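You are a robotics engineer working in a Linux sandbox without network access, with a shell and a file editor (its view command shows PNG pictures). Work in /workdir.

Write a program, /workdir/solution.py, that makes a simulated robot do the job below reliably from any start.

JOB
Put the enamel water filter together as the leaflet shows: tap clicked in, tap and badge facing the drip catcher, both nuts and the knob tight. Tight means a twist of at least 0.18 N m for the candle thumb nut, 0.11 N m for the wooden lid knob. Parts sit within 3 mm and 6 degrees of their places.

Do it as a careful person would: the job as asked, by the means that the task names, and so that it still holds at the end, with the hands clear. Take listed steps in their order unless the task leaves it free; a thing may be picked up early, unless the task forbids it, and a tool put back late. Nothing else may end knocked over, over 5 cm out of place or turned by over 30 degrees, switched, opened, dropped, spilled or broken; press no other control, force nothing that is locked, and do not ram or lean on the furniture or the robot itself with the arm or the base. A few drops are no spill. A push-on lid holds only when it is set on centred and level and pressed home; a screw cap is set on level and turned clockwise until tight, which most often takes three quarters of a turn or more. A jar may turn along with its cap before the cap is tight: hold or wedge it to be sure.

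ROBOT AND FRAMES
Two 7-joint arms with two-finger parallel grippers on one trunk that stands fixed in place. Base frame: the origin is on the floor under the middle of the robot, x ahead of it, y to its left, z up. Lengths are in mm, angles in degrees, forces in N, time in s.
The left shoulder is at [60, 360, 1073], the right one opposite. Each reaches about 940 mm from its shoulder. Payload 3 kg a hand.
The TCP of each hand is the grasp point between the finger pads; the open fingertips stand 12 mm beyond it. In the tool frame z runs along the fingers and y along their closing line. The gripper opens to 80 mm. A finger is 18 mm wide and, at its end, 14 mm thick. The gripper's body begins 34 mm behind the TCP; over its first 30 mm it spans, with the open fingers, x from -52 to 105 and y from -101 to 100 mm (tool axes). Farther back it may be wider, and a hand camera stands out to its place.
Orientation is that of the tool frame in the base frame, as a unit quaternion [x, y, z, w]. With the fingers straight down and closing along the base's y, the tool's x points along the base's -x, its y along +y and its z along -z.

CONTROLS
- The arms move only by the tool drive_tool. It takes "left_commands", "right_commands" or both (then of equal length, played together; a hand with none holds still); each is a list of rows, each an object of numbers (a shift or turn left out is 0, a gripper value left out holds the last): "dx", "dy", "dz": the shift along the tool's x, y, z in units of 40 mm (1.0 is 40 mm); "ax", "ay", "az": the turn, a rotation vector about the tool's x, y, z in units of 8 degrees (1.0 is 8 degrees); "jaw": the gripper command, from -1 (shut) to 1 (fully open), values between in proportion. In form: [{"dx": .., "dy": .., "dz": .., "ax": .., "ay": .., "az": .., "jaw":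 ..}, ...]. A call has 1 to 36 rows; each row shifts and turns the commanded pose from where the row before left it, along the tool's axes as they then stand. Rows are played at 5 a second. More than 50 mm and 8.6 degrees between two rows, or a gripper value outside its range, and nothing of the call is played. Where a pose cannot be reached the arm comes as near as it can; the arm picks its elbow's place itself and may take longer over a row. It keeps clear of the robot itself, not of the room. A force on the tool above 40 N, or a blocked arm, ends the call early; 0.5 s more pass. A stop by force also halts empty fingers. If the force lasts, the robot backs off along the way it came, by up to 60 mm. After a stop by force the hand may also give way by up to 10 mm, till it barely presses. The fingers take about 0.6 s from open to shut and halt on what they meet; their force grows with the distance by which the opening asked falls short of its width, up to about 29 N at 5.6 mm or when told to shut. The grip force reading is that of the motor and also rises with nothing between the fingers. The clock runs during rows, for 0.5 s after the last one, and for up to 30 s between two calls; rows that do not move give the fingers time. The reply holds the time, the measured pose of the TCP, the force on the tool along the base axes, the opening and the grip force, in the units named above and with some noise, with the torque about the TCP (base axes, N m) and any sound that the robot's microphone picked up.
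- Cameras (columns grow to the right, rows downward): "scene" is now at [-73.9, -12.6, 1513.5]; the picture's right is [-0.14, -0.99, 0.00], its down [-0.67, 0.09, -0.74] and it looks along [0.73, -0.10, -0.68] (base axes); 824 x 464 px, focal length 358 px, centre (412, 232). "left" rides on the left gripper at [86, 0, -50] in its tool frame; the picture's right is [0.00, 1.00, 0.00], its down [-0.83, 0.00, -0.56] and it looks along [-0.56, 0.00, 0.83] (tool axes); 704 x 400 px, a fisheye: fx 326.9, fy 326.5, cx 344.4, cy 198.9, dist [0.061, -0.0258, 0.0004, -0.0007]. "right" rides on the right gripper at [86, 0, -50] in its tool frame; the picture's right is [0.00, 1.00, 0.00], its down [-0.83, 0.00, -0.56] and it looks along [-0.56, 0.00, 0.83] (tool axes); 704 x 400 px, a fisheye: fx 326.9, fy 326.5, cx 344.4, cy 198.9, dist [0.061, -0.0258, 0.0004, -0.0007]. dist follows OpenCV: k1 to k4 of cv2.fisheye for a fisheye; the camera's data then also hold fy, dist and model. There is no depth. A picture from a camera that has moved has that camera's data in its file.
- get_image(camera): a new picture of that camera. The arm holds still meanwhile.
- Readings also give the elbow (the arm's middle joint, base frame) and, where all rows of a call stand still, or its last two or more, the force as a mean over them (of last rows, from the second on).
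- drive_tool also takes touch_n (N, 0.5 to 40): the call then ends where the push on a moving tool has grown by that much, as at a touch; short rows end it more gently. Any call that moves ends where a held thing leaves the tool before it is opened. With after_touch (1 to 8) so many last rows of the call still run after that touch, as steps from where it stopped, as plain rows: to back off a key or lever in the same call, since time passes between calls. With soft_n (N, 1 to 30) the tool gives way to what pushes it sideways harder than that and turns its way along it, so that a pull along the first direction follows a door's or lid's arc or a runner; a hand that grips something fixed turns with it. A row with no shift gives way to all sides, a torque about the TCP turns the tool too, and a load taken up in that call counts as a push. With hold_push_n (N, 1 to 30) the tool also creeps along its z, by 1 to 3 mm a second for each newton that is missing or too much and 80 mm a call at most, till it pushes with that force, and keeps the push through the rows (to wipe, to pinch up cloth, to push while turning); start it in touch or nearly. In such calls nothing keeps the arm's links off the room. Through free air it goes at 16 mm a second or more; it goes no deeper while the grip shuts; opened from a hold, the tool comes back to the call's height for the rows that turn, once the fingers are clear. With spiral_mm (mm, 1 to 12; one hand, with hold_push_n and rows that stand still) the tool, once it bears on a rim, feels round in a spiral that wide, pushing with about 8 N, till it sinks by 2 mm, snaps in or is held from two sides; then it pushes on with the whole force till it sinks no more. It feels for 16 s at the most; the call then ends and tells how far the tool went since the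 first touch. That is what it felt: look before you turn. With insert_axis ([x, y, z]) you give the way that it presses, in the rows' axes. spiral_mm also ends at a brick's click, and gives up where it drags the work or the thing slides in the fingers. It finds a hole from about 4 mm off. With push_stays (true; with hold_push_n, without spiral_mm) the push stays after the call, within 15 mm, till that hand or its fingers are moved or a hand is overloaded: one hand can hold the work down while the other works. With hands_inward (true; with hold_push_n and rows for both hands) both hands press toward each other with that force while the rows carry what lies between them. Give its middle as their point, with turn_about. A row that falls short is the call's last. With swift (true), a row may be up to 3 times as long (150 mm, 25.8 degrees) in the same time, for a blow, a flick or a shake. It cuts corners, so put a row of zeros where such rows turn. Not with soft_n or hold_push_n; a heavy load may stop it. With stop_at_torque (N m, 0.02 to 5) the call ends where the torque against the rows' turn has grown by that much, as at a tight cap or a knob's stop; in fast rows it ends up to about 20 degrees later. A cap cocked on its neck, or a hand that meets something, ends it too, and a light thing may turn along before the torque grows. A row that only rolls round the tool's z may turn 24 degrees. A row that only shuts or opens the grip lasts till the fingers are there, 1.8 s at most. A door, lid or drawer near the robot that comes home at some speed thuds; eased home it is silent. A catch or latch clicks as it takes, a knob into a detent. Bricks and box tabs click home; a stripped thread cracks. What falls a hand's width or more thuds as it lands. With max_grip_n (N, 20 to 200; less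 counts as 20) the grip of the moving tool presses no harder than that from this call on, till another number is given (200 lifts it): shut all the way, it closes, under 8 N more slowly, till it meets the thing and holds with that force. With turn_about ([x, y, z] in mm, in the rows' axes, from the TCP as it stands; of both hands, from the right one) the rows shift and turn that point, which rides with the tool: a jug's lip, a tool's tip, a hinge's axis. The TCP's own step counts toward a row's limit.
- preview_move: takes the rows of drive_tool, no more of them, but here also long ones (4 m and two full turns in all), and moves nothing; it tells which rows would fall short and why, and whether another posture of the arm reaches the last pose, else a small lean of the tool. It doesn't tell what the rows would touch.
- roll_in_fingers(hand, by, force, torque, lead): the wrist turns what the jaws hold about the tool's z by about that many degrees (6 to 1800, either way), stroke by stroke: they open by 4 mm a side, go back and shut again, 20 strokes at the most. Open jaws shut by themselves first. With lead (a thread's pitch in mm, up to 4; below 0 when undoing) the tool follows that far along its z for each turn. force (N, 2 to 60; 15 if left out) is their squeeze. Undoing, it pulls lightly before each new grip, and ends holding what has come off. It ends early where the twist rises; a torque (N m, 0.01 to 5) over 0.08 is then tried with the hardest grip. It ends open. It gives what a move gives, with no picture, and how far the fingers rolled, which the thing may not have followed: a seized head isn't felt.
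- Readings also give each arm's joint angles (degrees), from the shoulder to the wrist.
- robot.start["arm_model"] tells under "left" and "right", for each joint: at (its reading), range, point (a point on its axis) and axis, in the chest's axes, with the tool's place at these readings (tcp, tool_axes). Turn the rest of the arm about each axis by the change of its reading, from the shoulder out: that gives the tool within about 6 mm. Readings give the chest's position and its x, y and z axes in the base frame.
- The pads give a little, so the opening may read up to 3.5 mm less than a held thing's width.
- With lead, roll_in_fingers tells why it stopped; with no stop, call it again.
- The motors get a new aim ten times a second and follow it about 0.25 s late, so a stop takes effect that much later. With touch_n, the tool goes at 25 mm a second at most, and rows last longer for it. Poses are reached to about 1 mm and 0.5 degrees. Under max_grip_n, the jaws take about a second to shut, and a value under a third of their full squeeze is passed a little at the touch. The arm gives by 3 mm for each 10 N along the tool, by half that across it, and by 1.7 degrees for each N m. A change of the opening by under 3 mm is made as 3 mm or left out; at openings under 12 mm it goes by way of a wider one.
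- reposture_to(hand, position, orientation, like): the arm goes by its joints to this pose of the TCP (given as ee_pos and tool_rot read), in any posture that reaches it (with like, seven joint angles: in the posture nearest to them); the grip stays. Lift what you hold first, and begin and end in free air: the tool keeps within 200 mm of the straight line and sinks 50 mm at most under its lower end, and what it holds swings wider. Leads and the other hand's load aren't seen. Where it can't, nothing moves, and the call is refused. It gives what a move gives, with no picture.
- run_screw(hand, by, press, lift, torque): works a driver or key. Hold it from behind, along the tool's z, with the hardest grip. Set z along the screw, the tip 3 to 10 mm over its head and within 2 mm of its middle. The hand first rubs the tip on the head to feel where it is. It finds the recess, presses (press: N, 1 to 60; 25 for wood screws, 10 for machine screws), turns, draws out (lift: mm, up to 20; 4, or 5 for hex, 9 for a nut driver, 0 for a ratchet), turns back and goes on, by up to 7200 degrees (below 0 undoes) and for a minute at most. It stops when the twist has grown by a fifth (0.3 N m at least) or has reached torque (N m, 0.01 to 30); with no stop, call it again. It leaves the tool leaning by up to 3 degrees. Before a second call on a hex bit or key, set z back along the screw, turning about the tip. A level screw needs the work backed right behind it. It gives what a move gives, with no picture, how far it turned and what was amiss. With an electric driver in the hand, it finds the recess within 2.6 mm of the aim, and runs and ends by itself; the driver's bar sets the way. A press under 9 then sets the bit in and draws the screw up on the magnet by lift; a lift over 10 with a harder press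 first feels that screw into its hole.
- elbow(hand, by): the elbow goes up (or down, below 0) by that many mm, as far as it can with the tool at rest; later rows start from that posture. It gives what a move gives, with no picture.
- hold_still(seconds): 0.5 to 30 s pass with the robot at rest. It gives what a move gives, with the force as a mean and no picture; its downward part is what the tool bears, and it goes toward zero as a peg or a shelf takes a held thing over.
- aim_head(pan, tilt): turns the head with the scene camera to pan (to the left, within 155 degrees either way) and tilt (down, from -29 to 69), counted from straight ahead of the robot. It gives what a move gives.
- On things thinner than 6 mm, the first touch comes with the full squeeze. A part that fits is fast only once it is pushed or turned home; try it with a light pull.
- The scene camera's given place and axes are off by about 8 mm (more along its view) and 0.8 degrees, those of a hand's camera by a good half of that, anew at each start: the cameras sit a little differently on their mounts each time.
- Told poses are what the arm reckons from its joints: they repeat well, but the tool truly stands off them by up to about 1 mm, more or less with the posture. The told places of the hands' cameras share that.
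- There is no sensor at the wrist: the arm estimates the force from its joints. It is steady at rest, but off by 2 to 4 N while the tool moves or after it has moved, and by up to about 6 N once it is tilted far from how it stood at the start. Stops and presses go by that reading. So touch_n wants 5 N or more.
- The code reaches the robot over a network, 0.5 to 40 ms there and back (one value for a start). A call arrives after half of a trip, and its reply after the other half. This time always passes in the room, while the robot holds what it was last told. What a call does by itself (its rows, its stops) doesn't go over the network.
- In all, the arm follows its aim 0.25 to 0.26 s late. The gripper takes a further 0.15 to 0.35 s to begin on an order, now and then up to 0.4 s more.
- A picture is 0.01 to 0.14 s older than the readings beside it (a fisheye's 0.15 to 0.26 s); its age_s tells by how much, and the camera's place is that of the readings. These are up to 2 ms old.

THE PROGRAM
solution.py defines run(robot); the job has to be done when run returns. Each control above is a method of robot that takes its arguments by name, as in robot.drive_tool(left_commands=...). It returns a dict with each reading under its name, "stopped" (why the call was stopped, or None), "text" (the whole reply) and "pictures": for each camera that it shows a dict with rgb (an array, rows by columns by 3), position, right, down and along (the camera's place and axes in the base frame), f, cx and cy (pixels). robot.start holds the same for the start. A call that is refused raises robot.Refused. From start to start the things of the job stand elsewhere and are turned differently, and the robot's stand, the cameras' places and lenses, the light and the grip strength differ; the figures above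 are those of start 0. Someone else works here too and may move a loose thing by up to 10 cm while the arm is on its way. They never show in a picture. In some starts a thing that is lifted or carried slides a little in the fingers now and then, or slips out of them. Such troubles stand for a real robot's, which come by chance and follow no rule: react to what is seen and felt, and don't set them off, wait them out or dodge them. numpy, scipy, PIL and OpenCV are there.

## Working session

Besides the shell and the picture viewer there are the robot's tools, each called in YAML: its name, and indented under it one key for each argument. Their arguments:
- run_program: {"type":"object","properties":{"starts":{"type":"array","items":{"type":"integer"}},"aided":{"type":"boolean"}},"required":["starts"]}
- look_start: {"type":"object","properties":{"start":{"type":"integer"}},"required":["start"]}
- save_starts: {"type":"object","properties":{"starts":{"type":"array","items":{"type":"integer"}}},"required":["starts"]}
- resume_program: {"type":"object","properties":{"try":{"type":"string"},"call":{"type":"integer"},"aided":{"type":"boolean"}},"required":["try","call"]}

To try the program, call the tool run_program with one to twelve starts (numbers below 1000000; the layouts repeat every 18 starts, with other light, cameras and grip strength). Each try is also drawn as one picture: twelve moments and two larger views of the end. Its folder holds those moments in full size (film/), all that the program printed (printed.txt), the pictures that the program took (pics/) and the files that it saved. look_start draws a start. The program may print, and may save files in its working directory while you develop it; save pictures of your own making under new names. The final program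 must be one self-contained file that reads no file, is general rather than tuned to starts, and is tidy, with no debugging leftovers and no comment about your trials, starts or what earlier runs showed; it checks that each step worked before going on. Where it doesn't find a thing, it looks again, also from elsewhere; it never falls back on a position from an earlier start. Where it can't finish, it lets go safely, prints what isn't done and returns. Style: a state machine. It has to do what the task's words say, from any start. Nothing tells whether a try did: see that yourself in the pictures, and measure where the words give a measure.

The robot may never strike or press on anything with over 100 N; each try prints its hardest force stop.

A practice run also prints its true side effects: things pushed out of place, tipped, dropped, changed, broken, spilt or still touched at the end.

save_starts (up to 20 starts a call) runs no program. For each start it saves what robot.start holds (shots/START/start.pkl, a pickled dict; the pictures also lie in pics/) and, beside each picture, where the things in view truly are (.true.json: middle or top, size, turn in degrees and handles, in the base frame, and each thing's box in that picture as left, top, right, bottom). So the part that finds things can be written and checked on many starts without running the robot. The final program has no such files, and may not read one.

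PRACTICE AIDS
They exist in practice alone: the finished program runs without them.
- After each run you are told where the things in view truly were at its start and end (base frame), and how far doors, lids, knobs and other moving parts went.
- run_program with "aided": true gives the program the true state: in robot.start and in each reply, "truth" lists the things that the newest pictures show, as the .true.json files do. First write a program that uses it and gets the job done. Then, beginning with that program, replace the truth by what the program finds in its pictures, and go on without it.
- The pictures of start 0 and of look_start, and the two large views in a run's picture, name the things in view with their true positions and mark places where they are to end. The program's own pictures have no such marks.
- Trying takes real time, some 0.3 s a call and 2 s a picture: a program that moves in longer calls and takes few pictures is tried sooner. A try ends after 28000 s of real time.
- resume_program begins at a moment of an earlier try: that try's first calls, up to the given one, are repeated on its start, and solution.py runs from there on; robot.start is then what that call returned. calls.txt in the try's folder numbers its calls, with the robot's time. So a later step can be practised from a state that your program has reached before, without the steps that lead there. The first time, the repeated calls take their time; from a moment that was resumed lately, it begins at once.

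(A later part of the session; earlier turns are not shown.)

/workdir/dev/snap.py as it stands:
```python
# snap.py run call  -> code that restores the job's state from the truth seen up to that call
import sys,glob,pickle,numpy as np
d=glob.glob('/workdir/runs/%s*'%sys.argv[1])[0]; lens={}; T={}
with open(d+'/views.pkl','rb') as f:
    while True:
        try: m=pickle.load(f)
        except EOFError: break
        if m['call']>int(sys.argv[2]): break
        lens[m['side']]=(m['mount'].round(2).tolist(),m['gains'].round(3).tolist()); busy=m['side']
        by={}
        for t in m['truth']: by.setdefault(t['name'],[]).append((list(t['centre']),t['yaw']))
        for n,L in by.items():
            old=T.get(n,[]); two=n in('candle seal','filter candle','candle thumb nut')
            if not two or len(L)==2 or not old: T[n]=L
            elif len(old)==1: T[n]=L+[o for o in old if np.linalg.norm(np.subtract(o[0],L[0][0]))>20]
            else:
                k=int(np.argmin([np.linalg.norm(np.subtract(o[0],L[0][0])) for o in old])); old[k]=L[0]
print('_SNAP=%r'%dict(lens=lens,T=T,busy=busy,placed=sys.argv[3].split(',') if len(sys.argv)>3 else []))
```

```bash
cd /workdir && ls && wc -l src/*.py dev/*.py && cat mk.sh res.sh lg.sh && cat src/a_geom.py src/c_parts.py
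```

```text
dev
lay.py
lg.sh
mk.sh
pics
res.sh
runs
shots
solution.py
src
start0
    98 src/a_geom.py
   313 src/b_view.py
   265 src/c_parts.py
   189 src/d_find.py
   148 src/e_arm.py
   139 src/f_plan.py
   240 src/g_work.py
   326 src/h_job.py
    48 dev/ba.py
    63 dev/base.py
    11 dev/cal.py
    90 dev/debug.py
    10 dev/e1.py
    27 dev/e2.py
    20 dev/e3.py
    21 dev/e4.py
    34 dev/geo.py
    15 dev/hist.py
    47 dev/lib.py
    24 dev/m1.py
    26 dev/m2.py
    58 dev/m3.py
    24 dev/m4.py
    62 dev/meas.py
    20 dev/p1.py
    33 dev/pad.py
    16 dev/pad2.py
     3 dev/pad3.py
    27 dev/s1.py
    16 dev/s2.py
    12 dev/s3.py
     8 dev/s4.py
    10 dev/sheet.py
     9 dev/show.py
    18 dev/snap.py
     2 dev/sub.py
    36 dev/t1.py
    17 dev/t10.py
    21 dev/t11.py
    16 dev/t12.py
    12 dev/t13.py
    41 dev/t2.py
    13 dev/t3.py
    31 dev/t4.py
    10 dev/t5.py
    30 dev/t6.py
    11 dev/t7.py
    24 dev/t8.py
     9 dev/t9.py
    14 dev/t_common.py
    10 dev/t_pick.py
     4 dev/v1.py
     8 dev/v10.py
     7 dev/v11.py
    16 dev/v12.py
    12 dev/v13.py
     5 dev/v14.py
     9 dev/v15.py
     9 dev/v2.py
    10 dev/v3.py
    13 dev/v4.py
    10 dev/v5.py
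     5 dev/v6.py
     7 dev/v7.py
    13 dev/v8.py
    11 dev/v9.py
     5 dev/x1.py
    26 dev/x2.py
    22 dev/zoom.py
  2959 total
#!/bin/sh
cat src/[a-z]_*.py "$@" > solution.py
#!/bin/sh
# res.sh run call placed [experiment]
cd /workdir; python3 dev/snap.py $1 $2 $3 > /tmp/snap_.py; ./mk.sh dev/debug.py /tmp/snap_.py $4
#!/bin/sh
# lg.sh run from-pattern [lines]
awk "/$2/{f=1} f" runs/$1*/printed.txt | grep -v '  stock' | sed 's/  */ /g; s/\[ /[/g' | cut -c1-170 | head -${3:-60}
"""Puts the enamel water filter together, in the order of its leaflet."""
import collections
import contextlib
import functools
import itertools

import cv2
import numpy as np
from scipy import ndimage
from scipy.spatial.transform import Rotation

X, Y, Z = np.eye(3)
TABLE = 730.0


class Setback(Exception):
    """A step did not work out; its text says what was seen or felt."""


# ---------------------------------------------------------------- geometry

def unit(v):
    v = np.asarray(v, float)
    return v / np.maximum(np.linalg.norm(v, axis=-1, keepdims=True), 1e-12)


def dot(a, b):
    return np.sum(a * b, axis=-1)


def turn(axis, degrees=1.0):
    return Rotation.from_rotvec(np.asarray(axis, float) * degrees, degrees=True).as_matrix()


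def wrap(degrees):
    return (degrees + 180.0) % 360.0 - 180.0


def heading(degrees):
    a = np.radians(degrees)
    return np.stack([np.cos(a), np.sin(a), np.zeros_like(a)], axis=-1)


def azimuth(v):
    return np.degrees(np.arctan2(v[1], v[0]))


def flat(v):
    """Length of v's horizontal part."""
    return float(np.hypot(v[0], v[1]))


def at_height(p, z):
    return np.array([p[0], p[1], z], float)


class Pose:
    """A rigid frame: place p and rotation R."""

    def __init__(self, p, R=None):
        self.p = np.array(p, float)
        self.R = np.eye(3) if R is None else np.array(R, float)

    @classmethod
    def level(cls, p, yaw=0.0):
        return cls(p, turn(Z, yaw))

    def __matmul__(self, other):
        return Pose(self(other.p), self.R @ other.R)

    def __call__(self, points):
        return np.asarray(points, float) @ self.R.T + self.p

    def inverse(self):
        return Pose(-self.R.T @ self.p, self.R.T)

    def shifted(self, shift):
        return Pose(self.p + shift, self.R)

    def nudged(self, step, frame=None):
        """Shifted by step[:3] and turned by step[3:] in a frame (by default a level one at p)."""
        frame = frame or Pose(self.p)
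        return frame @ Pose(step[:3], turn(step[3:])) @ frame.inverse() @ self

    def distance_to(self, other):
        return float(np.linalg.norm(self.p - other.p))

    def angle_to(self, other):
        return np.degrees(Rotation.from_matrix(self.R.T @ other.R).magnitude())

    @property
    def yaw(self):
        return azimuth(self.R[:, 0])

    @property
    def tilt(self):
        return np.degrees(np.arccos(np.clip(self.R[2, 2], -1, 1)))



# ---------------------------------------------------------------- the parts

DOWN = np.diag([-1.0, 1.0, -1.0])
RIM_RADIUS, POT_HEIGHT, ROD_OFFSET, ROD_TOP = 83.6, 120.0, 39.0, 108.0
SEAT, FRAME = np.array([42.8, 0, 66.0]), np.array([-102.7, 0, 14.0])
STEM_HEIGHT, SOCKET_MOUTH = 34.2, 104.4
POT_WALL = (0 * Z, 83.0, 116.0)
HUNG = (1, 1, 3, 3, 2, 1)


def hand(p, yaw, lean=(0, 0, 0)):
    """A tool pose with the fingers down, then swung by |lean| degrees toward lean.

    At yaw 0 the fingers close along the base's y and the camera looks along its x.
    """
    return Pose(p, turn(np.cross(lean, Z)) @ turn(Z, yaw) @ DOWN)


def hand_angles(pose):
    """The yaw and lean of hand() for a tool pose."""
    fingers = pose.R[:, 2]
    lean = unit(at_height(fingers, 0)) * np.degrees(np.arctan2(flat(fingers), -fingers[2]))
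    return azimuth((turn(np.cross(Z, lean)) @ pose.R @ DOWN)[:, 0]), lean


def pinch(p, yaw, lean=0.0):
    """A tool pose whose fingers close along a level line."""
    return hand(p, yaw, lean * heading(yaw))


def outside(*excess):
    """Signed distance to a solid, from the excess over each of its bounds."""
    excess = np.stack(excess)
    return np.linalg.norm(np.maximum(excess, 0), axis=0) + np.minimum(excess.max(0), 0)


class Drum:
    """An upright cylinder or tube."""

    def __init__(self, radius, low, high, bore=-1e3, x=0.0, y=0.0):
        self.radius, self.low, self.high, self.bore, self.centre = radius, low, high, bore, [x, y, 0]

    def distance(self, points):
        r, z = np.linalg.norm((points - self.centre)[:, :2], axis=1), points[:, 2]
        return outside(np.maximum(r - self.radius, self.bore - r), np.maximum(self.low - z, z - self.high))

    def cloud(self):
        ring = heading(np.linspace(0, 360, 8 + int(self.radius / 4), endpoint=False)) * self.radius
        heights = np.linspace(self.low, self.high, 2 + int((self.high - self.low) / 40))
        core = Z * heights.mean() + X * max(self.bore + self.radius, 0) / 2
        return np.vstack([ring + Z * z for z in heights] + [core]) + self.centre


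class Block:
    def __init__(self, low, high):
        self.low, self.high = np.array(low, float), np.array(high, float)

    def distance(self, points):
        return outside(*np.maximum(self.low - points, points - self.high).T)

    def cloud(self):
        spans = [np.linspace(a, b, 2 + int((b - a) / 30)) for a, b in zip(self.low, self.high)]
        return np.array([*itertools.product(*spans), (self.low + self.high) / 2])


def annulus(inner, outer, centre=0.0):
    return lambda x, y: (np.hypot(x - centre, y) >= inner) & (np.hypot(x - centre, y) <= outer)


def oblong(half_x, half_y, hole=(0, 0), centre=0.0):
    return lambda x, y: ((np.abs(x - centre) <= half_x) & (np.abs(y) <= half_y)
                         & ((np.abs(x - centre) >= hole[0]) | (np.abs(y) >= hole[1])))


class Kind:
    """What all parts of one kind share. Its frame has the origin under the part's middle.

    patches (colour, height, weight, region) tell how it looks from afar, at each of yaws; shape
    holds its edges and solids its bulk. grips are tool poses on it and width is what the jaws read
    there. mark holds the edges that tell a pot's yaw, held those that show from a grip, and seat
    those by which the next part is aimed. play is how far it may slide and swing in the fingers.
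    """

    def __init__(self, name, shape, solids, patches=(), yaws=(0,), grips=(), width=0.0,
                 mark=None, held=None, seat=None, play=(0.6, 0.3, 3, 1, 1, 0.3)):
        self.name, self.shape, self.solids, self.patches = name, shape, solids, patches
        self.yaws, self.grips, self.width = yaws, grips, width
        self.mark, self.held, self.seat, self.play = mark, held or shape, seat or shape, play
        self.cloud = np.vstack([solid.cloud() for solid in solids])
        self.radius, self.height = np.linalg.norm(self.cloud[:, :2], axis=1).max(), self.cloud[:, 2].max()
        self.round = len(yaws) == 1
        self.spread = SLIDE if self.round else SLIDE_TURN
        self.gape = min(width + 26, 70)

    def distance(self, pose, points):
        local = pose.inverse()(points)
        return np.min([solid.distance(local) for solid in self.solids], 0)


def round_grips(height, leans):
    return [pinch(Z * max(height, 13.5 + abs(lean) / 12), yaw, lean)
            for yaw in range(0, 360, 15) for lean in leans]


def puck_kind(name, radius, height, hole, colour, width, grip_height):
    shape = Shape((0 * Z, radius - 1.5, height - 1)).rim(radius, height, 1, colour, 1.3).rim(radius, 0, -1, colour, 1.3)
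    if hole:
        shape.ring(hole, height, -1, colour, count=12)
    patches = [(colour, height, 1, annulus(hole + 2, radius - 2)), (colour, height / 2, -1, annulus(25, 31))]
    return Kind(name, shape, [Drum(radius, 0, height)], patches, width=width, play=(0.4, 0.3, 3, 0, 0, 0),
                grips=round_grips(grip_height, (0, 20, -20, -35, -50)))


def candle_kind():
    shape = Shape((0 * Z, 21, 69)).rim(22.75, 72, 1, BLUE, 1).rim(22.75, 66, -1, BLUE, 1).rim(22.75, 0, -1, BLUE, 1)
    patches = [(BLUE, 72, 1, annulus(12, 21)), (BLUE, 69, -1, annulus(29, 35))]
    return Kind("filter candle", shape.ring(4.75, 72, -1, BLUE, count=12), [Drum(22.75, 0, 72)], patches,
                grips=round_grips(68, (0, 20, -20, 35, -35, -50)), width=42.7)


def pot_kind(name, foot, mark, extras, tips=Shape()):
    wall = (Z * (foot + 1), 84.3, 114 - foot)
    shape = Shape(wall).ring(83.65, 118.15, 1, DARK, 1.87, 60).ring(83.65, 118.15, -1, DARK, 1.87, 60)
    held = Shape(POT_WALL).join(shape).rod(Z * 20, Z * 85, 84.7, TEAL, step=8).rim(84.5, foot, -1, TEAL, count=150)
    patches = [(DARK, 118, 1.3, annulus(81.5, 85.8)), (DARK, 118, -1, annulus(66, 76))]
    grips = [pinch(heading(side) * RIM_RADIUS + Z * height, side + way, lean)
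             for side in range(0, 360, 15) for way in (90, -90)
             for lean, height in ((0, 100), (15, 102), (-15, 102), (30, 109), (-30, 109))]
    solids = [Drum(85.5, 0, POT_HEIGHT, 80), Drum(50, 0, 14)] + extras
    return Kind(name, shape, solids, patches, grips=grips, width=3.8, mark=mark, held=held,
                seat=Shape(wall).join(shape).join(tips), play=HUNG)


def tank_kind():
    socket = Shape().ring(12.9, SOCKET_MOUTH, 1, ANY, count=24).ring(8.8, SOCKET_MOUTH, -1, ANY, count=24)
    socket.rod(Z * 89, Z * 103, 12.9, ANY, step=2)
    mark = Shape(POT_WALL).join(socket, Pose(Z * STEM_HEIGHT, turn(Y, -90)))
    return pot_kind("tank", 1.8, mark, [Block([-SOCKET_MOUTH, -13, 21], [-85, 13, 47])])


def chamber_kind():
    around = np.radians(np.arange(0, 360, 9))
    out = heading(180 + 15.8 * np.cos(around))
    mark = Shape(POT_WALL).loop(out * 85.4 + np.outer(67.7 + 11.3 * np.sin(around), Z), out, PALE)
    rods = Shape()
    for y in (ROD_OFFSET, -ROD_OFFSET):
        rods.rod([0, y, 60], [0, y, ROD_TOP - 1], 3.9, ANY, step=4)
    solids = [Drum(4, 0, ROD_TOP, y=y) for y in (ROD_OFFSET, -ROD_OFFSET)]
    return pot_kind("top chamber", 11, mark.join(rods), solids, rods)


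def lid_kind():
    shape = Shape((Z * 9, 84, 3)).ring(85.2, 10, 1, TEAL, count=90)
    patches = [(TEAL, 14, 1.1, annulus(30, 80)), (TEAL, 10, -1, annulus(95, 105))]
    solids = [Drum(87, 0, 14), Drum(55, 0, 23), Drum(12, 0, 39), Drum(4, 0, 51)]
    return Kind("lid", shape, solids, patches, width=23.5, play=HUNG,
                grips=round_grips(40, (0, 10, 20, -10, -20, -30)))


def stand_kind():
    shape = Shape((at_height(SEAT, 55), 95, 16))
    shape.box([-142.5, -100.3, 0], [142.5, 100.3, 14.5], WOOD, 5, step=8, skip=[(0, 1)])
    seat = Shape().rim(97.2, 73.8, 1, WOOD, 1.4, 64).ring(90.5, 73.8, -1, LIGHT, count=48)
    shape.join(seat, Pose(at_height(SEAT, 0)))
    solids = [Block([-142.5, -100, 0], [142.5, 100, 14]), Drum(97.3, 54, 74, 87, x=SEAT[0]),
              Drum(88, 14, 66, x=SEAT[0])]
    for side in (1, -1):
        y, (front, back) = side * 46.8, FRAME[0] + np.array([-26.5, 26.5])
        shape.mark([front, y, 20.5], [back, y, 20.5], Z, -side * Y, LIGHT, step=6)
        for x, inward in ((front, X), (back, -X)):
            shape.mark([x, y, 20.5], [x, side * 15, 20.5], Z, inward, LIGHT, step=6)
    patches = [(WOOD, 14, 0.5, oblong(138, 96)), (WOOD, 72, 0.6, annulus(0, 93, SEAT[0])),
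               (WOOD, 7, -1.2, oblong(82, 124, (66, 108), -85))]
    grips = [pinch([-114, 0, 27.5], yaw) for yaw in (0, 180)]
    return Kind("stand", shape, solids, patches, range(-40, 41, 8), grips, 26)


def catcher_kind():
    shape = Shape().box([-24.8, -44.8, 0], [24.8, 44.8, 21.8], DARK, 2.8)
    corners = np.array([[21, 41, 22], [-21, 41, 22], [-21, -41, 22], [21, -41, 22]])
    for a, b, outward in zip(corners, np.roll(corners, -1, 0), (Y, -X, -Y, X)):
        shape.mark(a, b, Z, outward, LIGHT, step=5)
    patches = [(DARK, 11, 1.2, oblong(28, 48)), (DARK, 11, -1.2, oblong(46, 66, (37, 57)))]
    grips = [pinch([0, y, 25], yaw, lean) for y in (30, 0, -30) for yaw in (90, -90) for lean in (0, 20, -20, -35)]
    return Kind("drip catcher", shape, [Block([-25, -45, 0], [25, 45, 22])], patches, range(0, 180, 15),
                grips=grips, width=49.2)


def tap_kind():
    """The tap's origin lies where the table is under it as it lies on its rest, stem along x."""
    stem = Shape().rod(Z * 13, Z * 26, 6.8, ANY, step=2).rim(6.8, 27.7, 1, ANY, 2, count=16)
    shape = Shape(([-20.5, 0, 45], 4.8, 29), ([-19.5, 0, 26], 9.5, 17), ([0, 0, 26], 9.5, 17))
    shape.box([-30, -11, 24], [10.3, 11, 44.4], ANY, 1.5, step=3, skip=[(2, 0)])
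    shape.mark([-30, -8, 24], [-30, 8, 24], -X, -Z, ANY, step=2)
    shape.box([-24.5, -5.7, 49], [-16.4, 5.7, 75.1], DARK, 3.2, step=2, skip=[(2, 0)])
    shape.join(stem, Pose(Z * STEM_HEIGHT, turn(Y, 90)))
    patches = [(WOOD, 10, 1.0, oblong(24, 22, centre=-9)), (WOOD, 10, -1, annulus(50, 58, -9)),
               (DARK, 66, 0.5, annulus(0, 5, -20.5))]
    solids = [Block([-30, -12, 9], [11, 12, 45]), Block([-25, -6, 45], [-16, 6, 75]),
              Block([11, -7, 27], [28, 7, 41])]
    return Kind("tap", shape, solids, patches, range(0, 360, 15), width=23.8,
                grips=[pinch([-13, 0, 43.5], 0, lean) for lean in (20, 25, 30)])


def open_pads():
    """The edges of the black finger pads, in the frame of a fully open hand."""
    shape = Shape()
    for side in (np.array([1, 1, 1]), np.array([1, -1, 1])):
        for a, b, face, outward in (([8.7, 49.5, -4.1], [8.7, 49.4, 7.9], X, Y),
                                    ([-7.3, 48.55, -5.65], [6.7, 48.55, -5.65], -Z, Y),
                                    ([8.7, 42, 9.45], [8.7, 48, 9.45], X, Z),
                                    ([-9.3, 42, -5.5], [-9.3, 47, -5.5], -Z, -X)):
            shape.mark(side * a, side * b, face, side * outward, DARK, step=2)
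    return shape


PADS = open_pads()
STAND, CATCHER, TANK, TAP = stand_kind(), catcher_kind(), tank_kind(), tap_kind()
CHAMBER, CANDLE, LID = chamber_kind(), candle_kind(), lid_kind()
SEAL = puck_kind("candle seal", 16, 10, 4.5, RED, 28.6, 13.5)
NUT = puck_kind("thumb nut", 15, 14, 4.15, BLUE, 28.7, 16)
KNOB = puck_kind("lid knob", 15.8, 22, 0, WOOD, 31, 17)
REST = Kind("tap rest", Shape(), [Block([-33, -22, 0], [15, 22, 24])])


class Part:
    """One part: where it is, where it last stood on the table, and its place on the part that takes it.

    Once it is placed, it follows that part.
    """

    def __init__(self, kind, base=None, place=None):
        self.kind, self.base, self.place = kind, base, place
        self.placed, self._pose, self.source = False, None, None

    @property
    def pose(self):
        return self.base.pose @ self._pose if self.placed else self._pose

    @pose.setter
    def pose(self, pose):
        self._pose = self.base.pose.inverse() @ pose if self.placed else pose

    def set(self, pose, placed):
        self.placed = placed
        self.pose = pose

    def stands_on(self, other):
        return self.placed and (self.base is other or self.base.stands_on(other))

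    @property
    def goal(self):
        return self.base.pose @ self.place

    def distance(self, points):
        return self.kind.distance(self.pose, points)

    def gap(self, kind, pose):
        """The least distance to a part of that kind at that pose."""
        apart = flat(pose.p - self.pose.p) - kind.radius - self.kind.radius
        if apart > 80:
            return apart
        return min(self.distance(pose(kind.cloud)).min(), kind.distance(pose, self.pose(self.kind.cloud)).min())
```

```bash
cd /workdir && cat src/e_arm.py src/f_plan.py
```

```text
# ---------------------------------------------------------------- arms

FAST, CARRY, SLOW, CREEP, FEEL = 230.0, 120.0, 50.0, 15.0, 5.0
MAX_ROLL = 152.0

# The gripper as spheres (x, y, z, radius) in the tool frame; a finger's y counts from its pad.
FINGER = np.array([[x, y, z, r] for x in (-2.5, 2.5) for y, z, r in ((7, 5, 7), (9, -7, 8.5))] + [[0, 16, -21, 13]])
PALM = np.array([[x, y, -47, 13] for x in (-13, 0, 13) for y in range(-88, 89, 16)]
                + [[0, y, z, 28] for y in (-76, -38, 0, 38, 76) for z in (-70, -98)]
                + [[-38, 0, -54, 18], [-38, 0, -76, 18], [50, 0, -86, 14], [88, 0, -54, 18], [90, 0, -72, 20]]
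                + [[0, -60, -133, 34], [0, 0, -130, 48], [0, 0, -170, 50], [0, 0, -215, 58]])
# The forearm as spheres (share of the way from wrist to elbow, offset to the left, radius).
FOREARM = np.array([[0, 0, 60], [0, 75, 60], [0.2, 75, 55], [0.2, 10, 45], [0.4, 50, 60], [0.6, 10, 68], [0.8, 0, 68]])


class Arm:
    """One arm: its readings, its reach and bulk, what it holds, and its moves in base coordinates."""

    def __init__(self, robot, side):
        self.robot, self.side, self.sign = robot, side, 1 if side == "left" else -1
        self.shoulder = np.array([60.0, 360.0 * self.sign, 1073.0])
        self.home = hand([580, 500 * self.sign, 1090], 0)
        self.lens, self.sounds = Lens(), ""
        self.load = self.hold = self.first_hold = self.way_out = None
        self.read(robot.start)
        self.aim = self.pose

    def read(self, reply):
        def value(name):
            return np.array(reply[f"{self.side}_{name}"], float)
        self.pose = Pose(value("ee_pos"), Rotation.from_quat(value("tool_rot")).as_matrix())
        self.opening, self.force, self.torque = float(value("opening")), value("ft_force"), value("ft_torque")
        self.joints, self.stopped = value("joint angles"), reply["stopped"]
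        self.sounds += "".join(line for line in reply["text"].splitlines() if line.startswith("heard"))

    def mid_yaw(self, point):
        """The hand's yaw at that point with the wrist's last joint in the middle of its range."""
        return azimuth(point - self.shoulder) - 45 * self.sign

    def roll(self, pose):
        return wrap(hand_angles(pose)[0] - self.mid_yaw(pose.p))

    def wrist(self, pose):
        """Where the forearm ends."""
        fingers = pose.R[:, 2]
        centre = pose.p - 207 * fingers
        span = centre - self.shoulder
        return centre - 88 * unit(span - (span @ fingers) * fingers)

    def stretch(self, pose):
        """Distance from the shoulder to the wrist; the straight arm spans 719 mm."""
        return float(np.linalg.norm(self.wrist(pose) - self.shoulder))

    def strain(self, pose):
        """How near a pose is to the ends of the arm's range: 0 well within, inf beyond."""
        stretch = self.stretch(pose)
        if not 340 < stretch < 706:
            return np.inf
        roll = abs(self.roll(pose))
        if roll > MAX_ROLL:
            return np.inf
        return max(stretch - 670, 0) / 15 + max(450 - stretch, 0) / 30 + max(roll - 110, 0) / 30

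    def body(self, pose, opening):
        """Spheres that fill the fingers, the hand and the forearm at a pose."""
        finger = FINGER + [0, opening / 2, 0, 0]
        spheres = np.vstack([finger, finger * [1, -1, 1, 1], PALM])
        wrist = self.wrist(pose)
        span = min(self.stretch(pose), 718)
        back, along = unit(self.shoulder - wrist), (span ** 2 + 393 ** 2 - 326 ** 2) / (2 * span)
        forearm = along * back + np.sqrt(max(393 ** 2 - along ** 2, 0)) * unit(Z - back[2] * back)
        fingers = pose.R[:, 2]
        left = unit(np.cross(fingers, forearm))
        wrist = pose.p - 207 * fingers + 88 * np.cross(left, fingers)
        return np.vstack([np.c_[pose(spheres[:, :3]), spheres[:, 3]],
                          np.c_[wrist + FOREARM[:, :2] @ [forearm, left], FOREARM[:, 2]]])

    def between(self, start, end, step, swing):
        """Poses on the straight way to end, at most step mm and swing degrees apart.

        The hand turns the way round that keeps the wrist within its range.
        """
        (_, lean0), (_, lean1) = hand_angles(start), hand_angles(end)
        yaw0, yaw1 = (self.mid_yaw(pose.p) + self.roll(pose) for pose in (start, end))
        angle = np.hypot(yaw1 - yaw0, np.linalg.norm(lean1 - lean0))
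        count = int(max(start.distance_to(end) / step, angle / swing)) + 1
        return [hand(start.p + s * (end.p - start.p), yaw0 + s * (yaw1 - yaw0), lean0 + s * (lean1 - lean0))
                for s in np.arange(1, count + 1) / count]

    def play(self, rows, **options):
        """Plays rows; tells whether they ran to their end."""
        for k in range(0, len(rows), 36):
            self.read(self.robot.drive_tool(**{f"{self.side}_commands": rows[k:k + 36]}, **options))
            if self.stopped:
                self.aim = self.pose
                return False
        return True

    def move(self, *targets, speed=FAST, **options):
        """Goes straight from target to target; tells whether it got to the last."""
        rows, last = [], self.aim
        for target in targets:
            for pose in self.between(last, target, speed / 5, np.clip(speed / 20, 1, 8)):
                step = last.inverse() @ pose
                values = np.r_[step.p / 40, Rotation.from_matrix(step.R).as_rotvec(degrees=True) / 8]
                rows.append(dict(zip(("dx", "dy", "dz", "ax", "ay", "az"), map(float, values))))
                last = pose
            rows.append({})
        if self.play(rows, **options):
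            self.aim = last
            if self.pose.distance_to(last) < 12 and self.pose.angle_to(last) < 5:
                return True
            self.aim = self.pose
        return False

    def settle(self, target):
        """Goes to a target close by and takes out what is left between it and the measured pose."""
        self.move(target, speed=SLOW)
        for _ in range(3):
            if self.stopped or self.pose.distance_to(target) < 0.35:
                break
            self.aim = Pose(target.p - 0.7 * (target.p - self.pose.p), self.pose.R)
            self.move(target, speed=SLOW)

    def jaws(self, opening):
        self.play([{"jaw": float(np.clip(opening / 40 - 1, -1, 1))}, {}, {}])

    def grips(self, kind):
        return self.opening > 1.5 and abs(self.opening - kind.width) < 4

    def rest(self):
        self.read(self.robot.hold_still(seconds=0.5))

    def unwind(self):
        """Brings the elbow back over the arm if it has wandered to a side."""
        if abs(self.joints[2]) > 30:
            orientation = Rotation.from_matrix(self.aim.R).as_quat().tolist()
            with contextlib.suppress(self.robot.Refused):
                self.read(self.robot.reposture_to(hand=self.side, position=self.aim.p.tolist(),
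                                                  orientation=orientation, like=[0, 20, 0, 100, 0, 60, 0]))
            self.aim = self.pose

    def look(self):
        self.rest()
        picture = self.robot.get_image(camera=self.side)["pictures"][self.side]
        return View(picture, self.lens, self.pose, self.opening)


# ---------------------------------------------------------------- planning

Plan = collections.namedtuple("Plan", "cost arm grip goal")
LEAFLETS_X = 1005.0
STAND_X = 662.0
HOVER = 60.0


def spins(pose):
    return [pose @ Pose.level(0 * Z, yaw) for yaw in range(0, 360, 15)]


class Planner:
    """Chooses ways, grips and places that keep the arms clear of the scene."""

    def __init__(self, scene, arms):
        self.scene, self.arms = scene, arms

    def gaps(self, arm, poses, opening, but=(), loaded=False):
        """For each pose, how near the arm (with its load, if loaded) comes to anything."""
        spheres = np.array([arm.body(pose, opening) for pose in poses])
        gaps = np.minimum(LEAFLETS_X - spheres[..., 0], spheres[..., 2] - TABLE)
        gaps[:, :2 * len(FINGER)] = np.inf
        if loaded:
            cloud = np.array([(pose @ arm.hold)(arm.load.kind.cloud) for pose in poses])
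            spheres = np.hstack([spheres, np.pad(cloud, ((0, 0), (0, 0), (0, 1)))])
            gaps = np.hstack([gaps, np.full(cloud.shape[:2], np.inf)])
        centres, radii = spheres[..., :3], spheres[..., 3]
        for part in self.scene.known(*but):
            near = np.linalg.norm((centres - part.pose.p)[..., :2], axis=-1) < part.kind.radius + radii + 40
            if near.any():
                gaps[near] = np.minimum(gaps[near], part.distance(centres[near]))
        return (gaps - radii).min(1)

    def route(self, arm, target):
        """The waypoints of a short and roomy way to the target, or None."""
        start = arm.aim

        def exits(pose, z):
            inward = unit(at_height(arm.shoulder - pose.p, 0))
            return [Pose(at_height(pose.p + pull * inward, z), pose.R) for pull in (0, 60, 130)]

        def length(way):
            return sum(a.distance_to(b) for a, b in zip([start, *way], way))

        ways, low = [[target]], max(start.p[2], target.p[2])
        for z in (low, low + 15, *range(int(low) + 40, 1170, 50)):
            for first, last in itertools.product(exits(start, z), exits(target, z)):
                middle = arm.between(first, last, 1e3, 1e3)[0]
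                detour = Pose([540, (first.p[1] + last.p[1]) / 2, z], middle.R)
                ways += [[first, last, target], [first, detour, last, target]]
        least = min(3.0, self.gaps(arm, [start], arm.opening, [arm.load], bool(arm.load))[0] - 0.5)
        best_cost, best = np.inf, None
        for way in sorted(ways, key=length):
            if length(way) > best_cost:
                break
            poses = [pose for a, b in zip([start, *way], way) for pose in arm.between(a, b, 20, 10)]
            strain = max(arm.strain(pose) for pose in poses[len(way) > 1:])
            if strain < np.inf:
                gaps = self.gaps(arm, poses, arm.opening, [arm.load], bool(arm.load))
                cost = length(way) + 30 * strain + 4 * np.maximum(30 - gaps, 0).sum()
                if gaps.min() > least and cost < best_cost:
                    best_cost, best = cost, way
        return best

    def effort(self, arm, pose, rise, opening, but):
        """How awkward it is to come down by rise to a pose: 0 at best, inf if it cannot be done."""
        strain = max(arm.strain(pose), arm.strain(pose.shifted(Z * rise)))
        if strain == np.inf:
            return strain
        gap = self.gaps(arm, [pose.shifted(Z * rise * s) for s in (0, 0.3, 0.65, 1)], opening, but).min()
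        lean = np.linalg.norm(hand_angles(pose)[1])
        return strain + 20 / max(gap, 1) + lean / 20 if gap > 1.5 else np.inf

    def transfer(self, part, goals, hover_z, grips=None, arms=None):
        """The easiest Plan that takes the part to one of the goals (cost, pose), or None."""
        kind, but = part.kind, (part, self.scene.rest) if part.kind is TAP else (part,)
        picks = [(self.effort(arm, part.pose @ grip, HOVER, kind.gape, but), arm, grip)
                 for arm in arms or self.arms for grip in grips or kind.grips]
        best, efforts = Plan(np.inf, None, None, None), {}
        for cost, arm, grip in sorted(picks, key=lambda pick: pick[0]):
            for extra, goal in goals:
                if cost + extra < best.cost:
                    pose = goal @ grip
                    key = (arm, *np.round(pose.p, 1), *np.round(pose.R.ravel(), 2))
                    if key not in efforts:
                        efforts[key] = self.effort(arm, pose, hover_z - goal.p[2], kind.width + 12, (part,))
                    if cost + extra + efforts[key] < best.cost:
                        best = Plan(cost + extra + efforts[key], arm, grip, goal)
        return best if best.arm else None

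    def sweep(self, target):
        """The poses that the stand passes on its way to a target."""
        start = self.scene.stand.pose
        return [Pose.level(start.p + s * (target.p - start.p), start.yaw + s * wrap(target.yaw - start.yaw))
                for s in np.linspace(0.2, 1, 5)]

    def in_way(self, target):
        stand = self.scene.stand
        return [part for part in self.scene.known(stand) if not part.placed
                and min(part.gap(STAND, pose) for pose in self.sweep(target))
                < min(14, part.gap(STAND, stand.pose) - 1)]

    def stand_target(self):
        """Where both hands reach all of the filter, with the fewest parts to be moved aside."""
        scene = self.scene
        side = 0.2 * np.mean([part.pose.p[1] for part in scene.known() if part.kind.radius < 30])
        burdens = {TAP: 100, REST: 100, LID: 5, TANK: 5, CHAMBER: 5}

        def cost(target):
            return (((target.p[1] - side) / 45) ** 2 + abs(target.yaw) / 15
                    + sum(burdens.get(part.kind, 1) for part in self.in_way(target)))

        return min((Pose.level([STAND_X, y, TABLE], yaw) for y in range(-100, 101, 10) for yaw in (-6, 0, 6)),
                   key=cost)

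    def spots(self, part, target, arms):
        """Goals (cost, pose) on the bare table, off the stand's way, that these arms reach well."""
        scene, kind = self.scene, part.kind
        cells = GRID[::6, ::6].reshape(-1, 3)
        room = CELL * ndimage.distance_transform_edt(np.pad(scene.bare, 1))[1:-1:6, 1:-1:6].ravel() + 20
        for other in scene.known(part):
            room = np.minimum(room, other.distance(cells + Z * 10) - other.kind.height / 6)
        for pose in self.sweep(target):
            room = np.minimum(room, STAND.distance(pose, cells + Z * 10))
        room = np.minimum(room, np.linalg.norm((cells - target(SEAT))[:, :2], axis=1) - 130) - kind.radius
        costs = 80 / np.clip(room, 1, 80) + np.linalg.norm(cells - part.pose.p, axis=1) / 400
        goals = []
        for arm in arms:
            span = np.linalg.norm((cells - arm.shoulder)[:, :2], axis=1)
            usable = (room > 20) & (span > 520) & (span < 740) & (np.abs(cells[:, 1]) < 550 - kind.radius)
            for _ in range(4):
                if usable.any():
                    k = np.where(usable, costs, np.inf).argmin()
                    goals += [(costs[k], pose) for pose in spins(Pose.level(cells[k], part.pose.yaw))]
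                    usable &= np.linalg.norm(cells - cells[k], axis=1) > 60
        return goals
```

```bash
cd /workdir && cat src/g_work.py
```

```text
# ---------------------------------------------------------------- handling

SURVEY = (((580, 500, 1090), 0), ((700, 480, 980), -70), ((700, 120, 980), 70), ((600, 200, 1090), 0))


class Worker:
    """Looks, fetches and sets down; raises Setback where something does not work out."""

    def __init__(self, robot):
        self.arms = [Arm(robot, "left"), Arm(robot, "right")]
        self.scene = Scene()
        self.planner = Planner(self.scene, self.arms)
        self.busy = None

    def other(self, arm):
        return self.arms[arm is self.arms[0]]

    def go(self, arm, *targets, **options):
        arrived = arm.move(*targets, **options)
        self.check_load(arm)
        if not arrived:
            raise Setback(f"the {arm.side} hand stopped on its way: {arm.stopped or 'it fell short'}")

    def check_load(self, arm):
        part = arm.load
        if part:
            part.pose = arm.pose @ arm.hold
            if not arm.grips(part.kind):
                part.pose, arm.load = Pose.level(at_height(part.pose.p, TABLE), part.pose.yaw), None
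                raise Setback(f"the {part.kind.name} is no longer in the fingers")

    def travel(self, arm, target):
        """Takes the hand to a pose round whatever is in the way; an idle other hand parks first."""
        other = self.other(arm)
        if target is not arm.home and not other.load and not other.way_out:
            self.park(other)
        way = self.planner.route(arm, target)
        if not way:
            raise Setback(f"there is no free way for the {arm.side} hand")
        arm.way_out = None
        self.go(arm, *way, speed=CARRY if arm.load else FAST)
        self.busy = arm

    def park(self, arm):
        if arm.aim.distance_to(arm.home) > 20:
            self.travel(arm, arm.home)
            arm.unwind()

    def look(self, arm):
        view = arm.look()
        self.check_load(arm)
        self.scene.notice(view, *(each.load for each in self.arms))
        return view

    def survey(self, shift):
        """Pictures of the whole table by both hands, from poses moved by shift."""
        views = []
        for arm in self.arms:
            arm.jaws(80)
            for (x, y, z), yaw in SURVEY:
                pose = hand(np.array([x, y * arm.sign, z]) + shift, yaw * arm.sign)
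                if self.planner.effort(arm, pose, 0, 80, ()) < 3:
                    self.travel(arm, pose)
                    views.append(arm.look())
            if not self.scene.known():
                views[-1].balance()
        return views

    def view_filter(self, top, back=110.0, rise=90.0, arm=None, yaw=0.0):
        """A picture of the filter from in front of its top part and above it."""
        arm, stand = arm or self.busy, self.scene.stand.pose
        point = at_height(stand(SEAT) - back * heading(stand.yaw + yaw), top.pose.p[2] + top.kind.height + rise)
        poses = [pinch(point, stand.yaw + yaw, lean) for lean in (0, 10, 20)]
        self.travel(arm, min(poses, key=lambda pose: round(arm.strain(pose), 0)))
        return self.look(arm)

    def locate(self, part, arm):
        """Measures a part from where the hand is, else from higher up."""
        for _ in range(3):
            views = [self.look(arm)]
            if self.scene.follow(part, views) or (not part.placed and self.scene.search(part, views, 130)):
                return
            self.travel(arm, arm.aim.shifted(Z * 70))
        raise Setback(f"the {part.kind.name} is not where it was seen last")

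    def reach_for(self, part, plan):
        """Brings the open fingers to the plan's grip; tells whether the part has stayed for it."""
        arm, planned = plan.arm, part.pose
        arm.jaws(part.kind.gape)
        self.travel(arm, (planned @ plan.grip).shifted(Z * HOVER))
        self.locate(part, arm)
        if part.pose.distance_to(planned) > 10 or part.pose.angle_to(planned) > 8:
            return False
        grip = part.pose @ plan.grip
        arm.way_out = grip.shifted(Z * HOVER)
        self.go(arm, arm.way_out, speed=SLOW)
        arm.move(grip, speed=CREEP, touch_n=10)
        down = arm.pose.p[2] < grip.p[2] + 3
        if down and part.kind is not TAP and self.scene.follow(part, [self.look(arm)], part.kind.held):
            down = grip.distance_to(part.pose @ plan.grip) < 6
            if down:
                arm.settle(part.pose @ plan.grip)
        if not down:
            self.back_off(arm)
        return down

    def fetch(self, part, choose):
        """Picks the part up by the Plan that choose() gives, and gives that plan; None without one."""
        for _ in range(5):
            plan = choose()
            if not plan:
                return None
            if self.reach_for(part, plan):
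                arm = plan.arm
                arm.jaws(0)
                if not arm.grips(part.kind):
                    arm.jaws(part.kind.gape)
                    raise Setback(f"the fingers did not close on the {part.kind.name}")
                if part.pose.p[2] < TABLE + 3:
                    part.source = part.pose
                part.set(part.pose, False)
                hold = arm.pose.inverse() @ part.pose
                arm.hold = arm.first_hold = hold.shifted(-Y * hold(plan.grip.p)[1])
                arm.load = part
                self.go(arm, arm.aim.shifted(Z * 35), speed=SLOW)
                return plan
        raise Setback(f"the fingers did not get round the {part.kind.name}")

    def check_hold(self, arm, view):
        """Measures how the load sits in the fingers, slid or not; tells whether it showed there."""
        part = arm.load
        frame = hand(arm.pose.p, hand_angles(arm.pose)[0])
        found = max((fit(part.kind.held, (arm.pose @ arm.first_hold).shifted(-Z * slide), [view], part.kind.play,
                         (14, 7, 3, 2), self.scene.screens(part), frame) for slide in (0, 4, 8)),
                    key=lambda each: each.merit)
        if found.support > 0.5 and found.hits >= 12:
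            arm.hold, part.pose = arm.pose.inverse() @ found.pose, found.pose
        return found.support > 0.35 or found.expected < 30

    def align(self, arm, base, place, height):
        """Brings the load to height over its place on base, by what one picture shows of both.

        Gives the tool's pose with the load in that place.
        """
        for _ in range(4):
            view = self.look(arm)
            if not self.check_hold(arm, view):
                raise Setback(f"the {arm.load.kind.name} has shifted in the fingers")
            found = self.scene.sight(base, [view], base.kind.seat, (3, 3, 1.5, 0, 0, 2 * (base.kind in (STAND, CHAMBER))))
            if found.expected >= 40 and found.support < 0.3:
                raise Setback(f"the {base.kind.name} is not where it was seen last")
            target = (found.pose if found.good else base.pose) @ place @ arm.hold.inverse()
            above = target.shifted(Z * height)
            if flat(above.p - arm.pose.p) < 0.6 and abs(above.p[2] - arm.pose.p[2]) < 3:
                break
            arm.settle(above)
        return target

    def lower(self, arm, target, beyond):
        """Feels its way down; gives how far above the target the hand has stopped."""
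        arm.move(target.shifted(-Z * beyond), speed=FEEL, touch_n=9)
        self.check_load(arm)
        return arm.pose.p[2] - target.p[2]

    def let_go(self, arm, pose, placed):
        arm.load.set(pose, placed)
        width, arm.load = arm.load.kind.width, None
        arm.jaws(max(width + 12, 26))

    def back_off(self, arm):
        self.go(arm, arm.way_out, speed=SLOW)
        arm.way_out = None

    def put_on_table(self, arm, goal):
        part, target = arm.load, goal @ arm.hold.inverse()
        self.travel(arm, target.shifted(Z * 35))
        doubt = 5 if part.kind is TAP or self.check_hold(arm, self.look(arm)) else 22
        target = goal @ arm.hold.inverse()
        arm.way_out = target.shifted(Z * HOVER)
        self.go(arm, target.shifted(Z * (doubt + 7)), speed=CREEP, touch_n=10)
        if self.lower(arm, target, 5) > doubt:
            raise Setback(f"the {part.kind.name} has met something on its way down")
        self.let_go(arm, goal, False)
        self.back_off(arm)
        self.locate(part, arm)

    def relay(self, part, target, arms):
        """Moves a part to a free spot that these arms reach well; tells whether there was a way."""
        plan = self.fetch(part, lambda: self.planner.transfer(
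            part, self.planner.spots(part, target, arms), TABLE + 35))
        if plan:
            self.put_on_table(plan.arm, plan.goal)
        return bool(plan)

    def bring(self, part, places, hover, grips=None):
        """Carries a part to hover mm over its base's origin, above one of the places (cost, pose).

        A part that no hand can take there at once is first put where one can. Gives the arm and place.
        """
        base, scene = part.base, self.scene

        def choose():
            goals = [(cost, base.pose @ place) for cost, place in places]
            return self.planner.transfer(part, goals, base.pose.p[2] + hover, grips)

        def able(arm):
            return any(arm.strain(at_hover(base.pose @ place) @ grip) < np.inf
                       for _, place in places[:24] for grip in (grips or part.kind.grips)[:10])

        def at_hover(pose):
            return Pose(at_height(pose.p, base.pose.p[2] + hover), pose.R)

        for _ in range(3):
            plan = self.fetch(part, choose)
            if plan:
                self.travel(plan.arm, at_hover(plan.goal) @ plan.arm.hold.inverse())
                plan.arm.way_out = plan.arm.aim
                return plan.arm, base.pose.inverse() @ plan.goal
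            neighbours = [each for each in scene.known(part, scene.stand, scene.tap, scene.rest)
                          if not each.placed and each.gap(part.kind, part.pose) < 100]
            neighbours.sort(key=lambda each: each.gap(part.kind, part.pose))
            movable = [(part, list(filter(able, self.arms)))] * (part.kind is not TAP)
            if not any(self.relay(each, scene.stand.pose, arms)
                       for each, arms in movable + [(each, self.arms) for each in neighbours]):
                break
        raise Setback(f"no hand can take the {part.kind.name} to its place")

    def discard(self, arm):
        """Puts whatever the hand holds back where it came from, else on a free spot."""
        part, grip = arm.load, arm.hold.inverse()
        goals = [] if part.kind is TAP else self.planner.spots(part, self.scene.stand.pose, [arm])
        if all(other.gap(part.kind, part.source) > 3 for other in self.scene.known(part, self.scene.rest)):
            goals += [(0, pose) for pose in (spins(part.source) if part.kind.round else [part.source])]
        costs = [cost + self.planner.effort(arm, goal @ grip, HOVER, part.kind.gape, (part, self.scene.rest))
                 for cost, goal in goals]
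        if min(costs, default=np.inf) == np.inf:
            raise Setback(f"there is no free spot for the {part.kind.name}")
        self.put_on_table(arm, goals[np.argmin(costs)][1])
```

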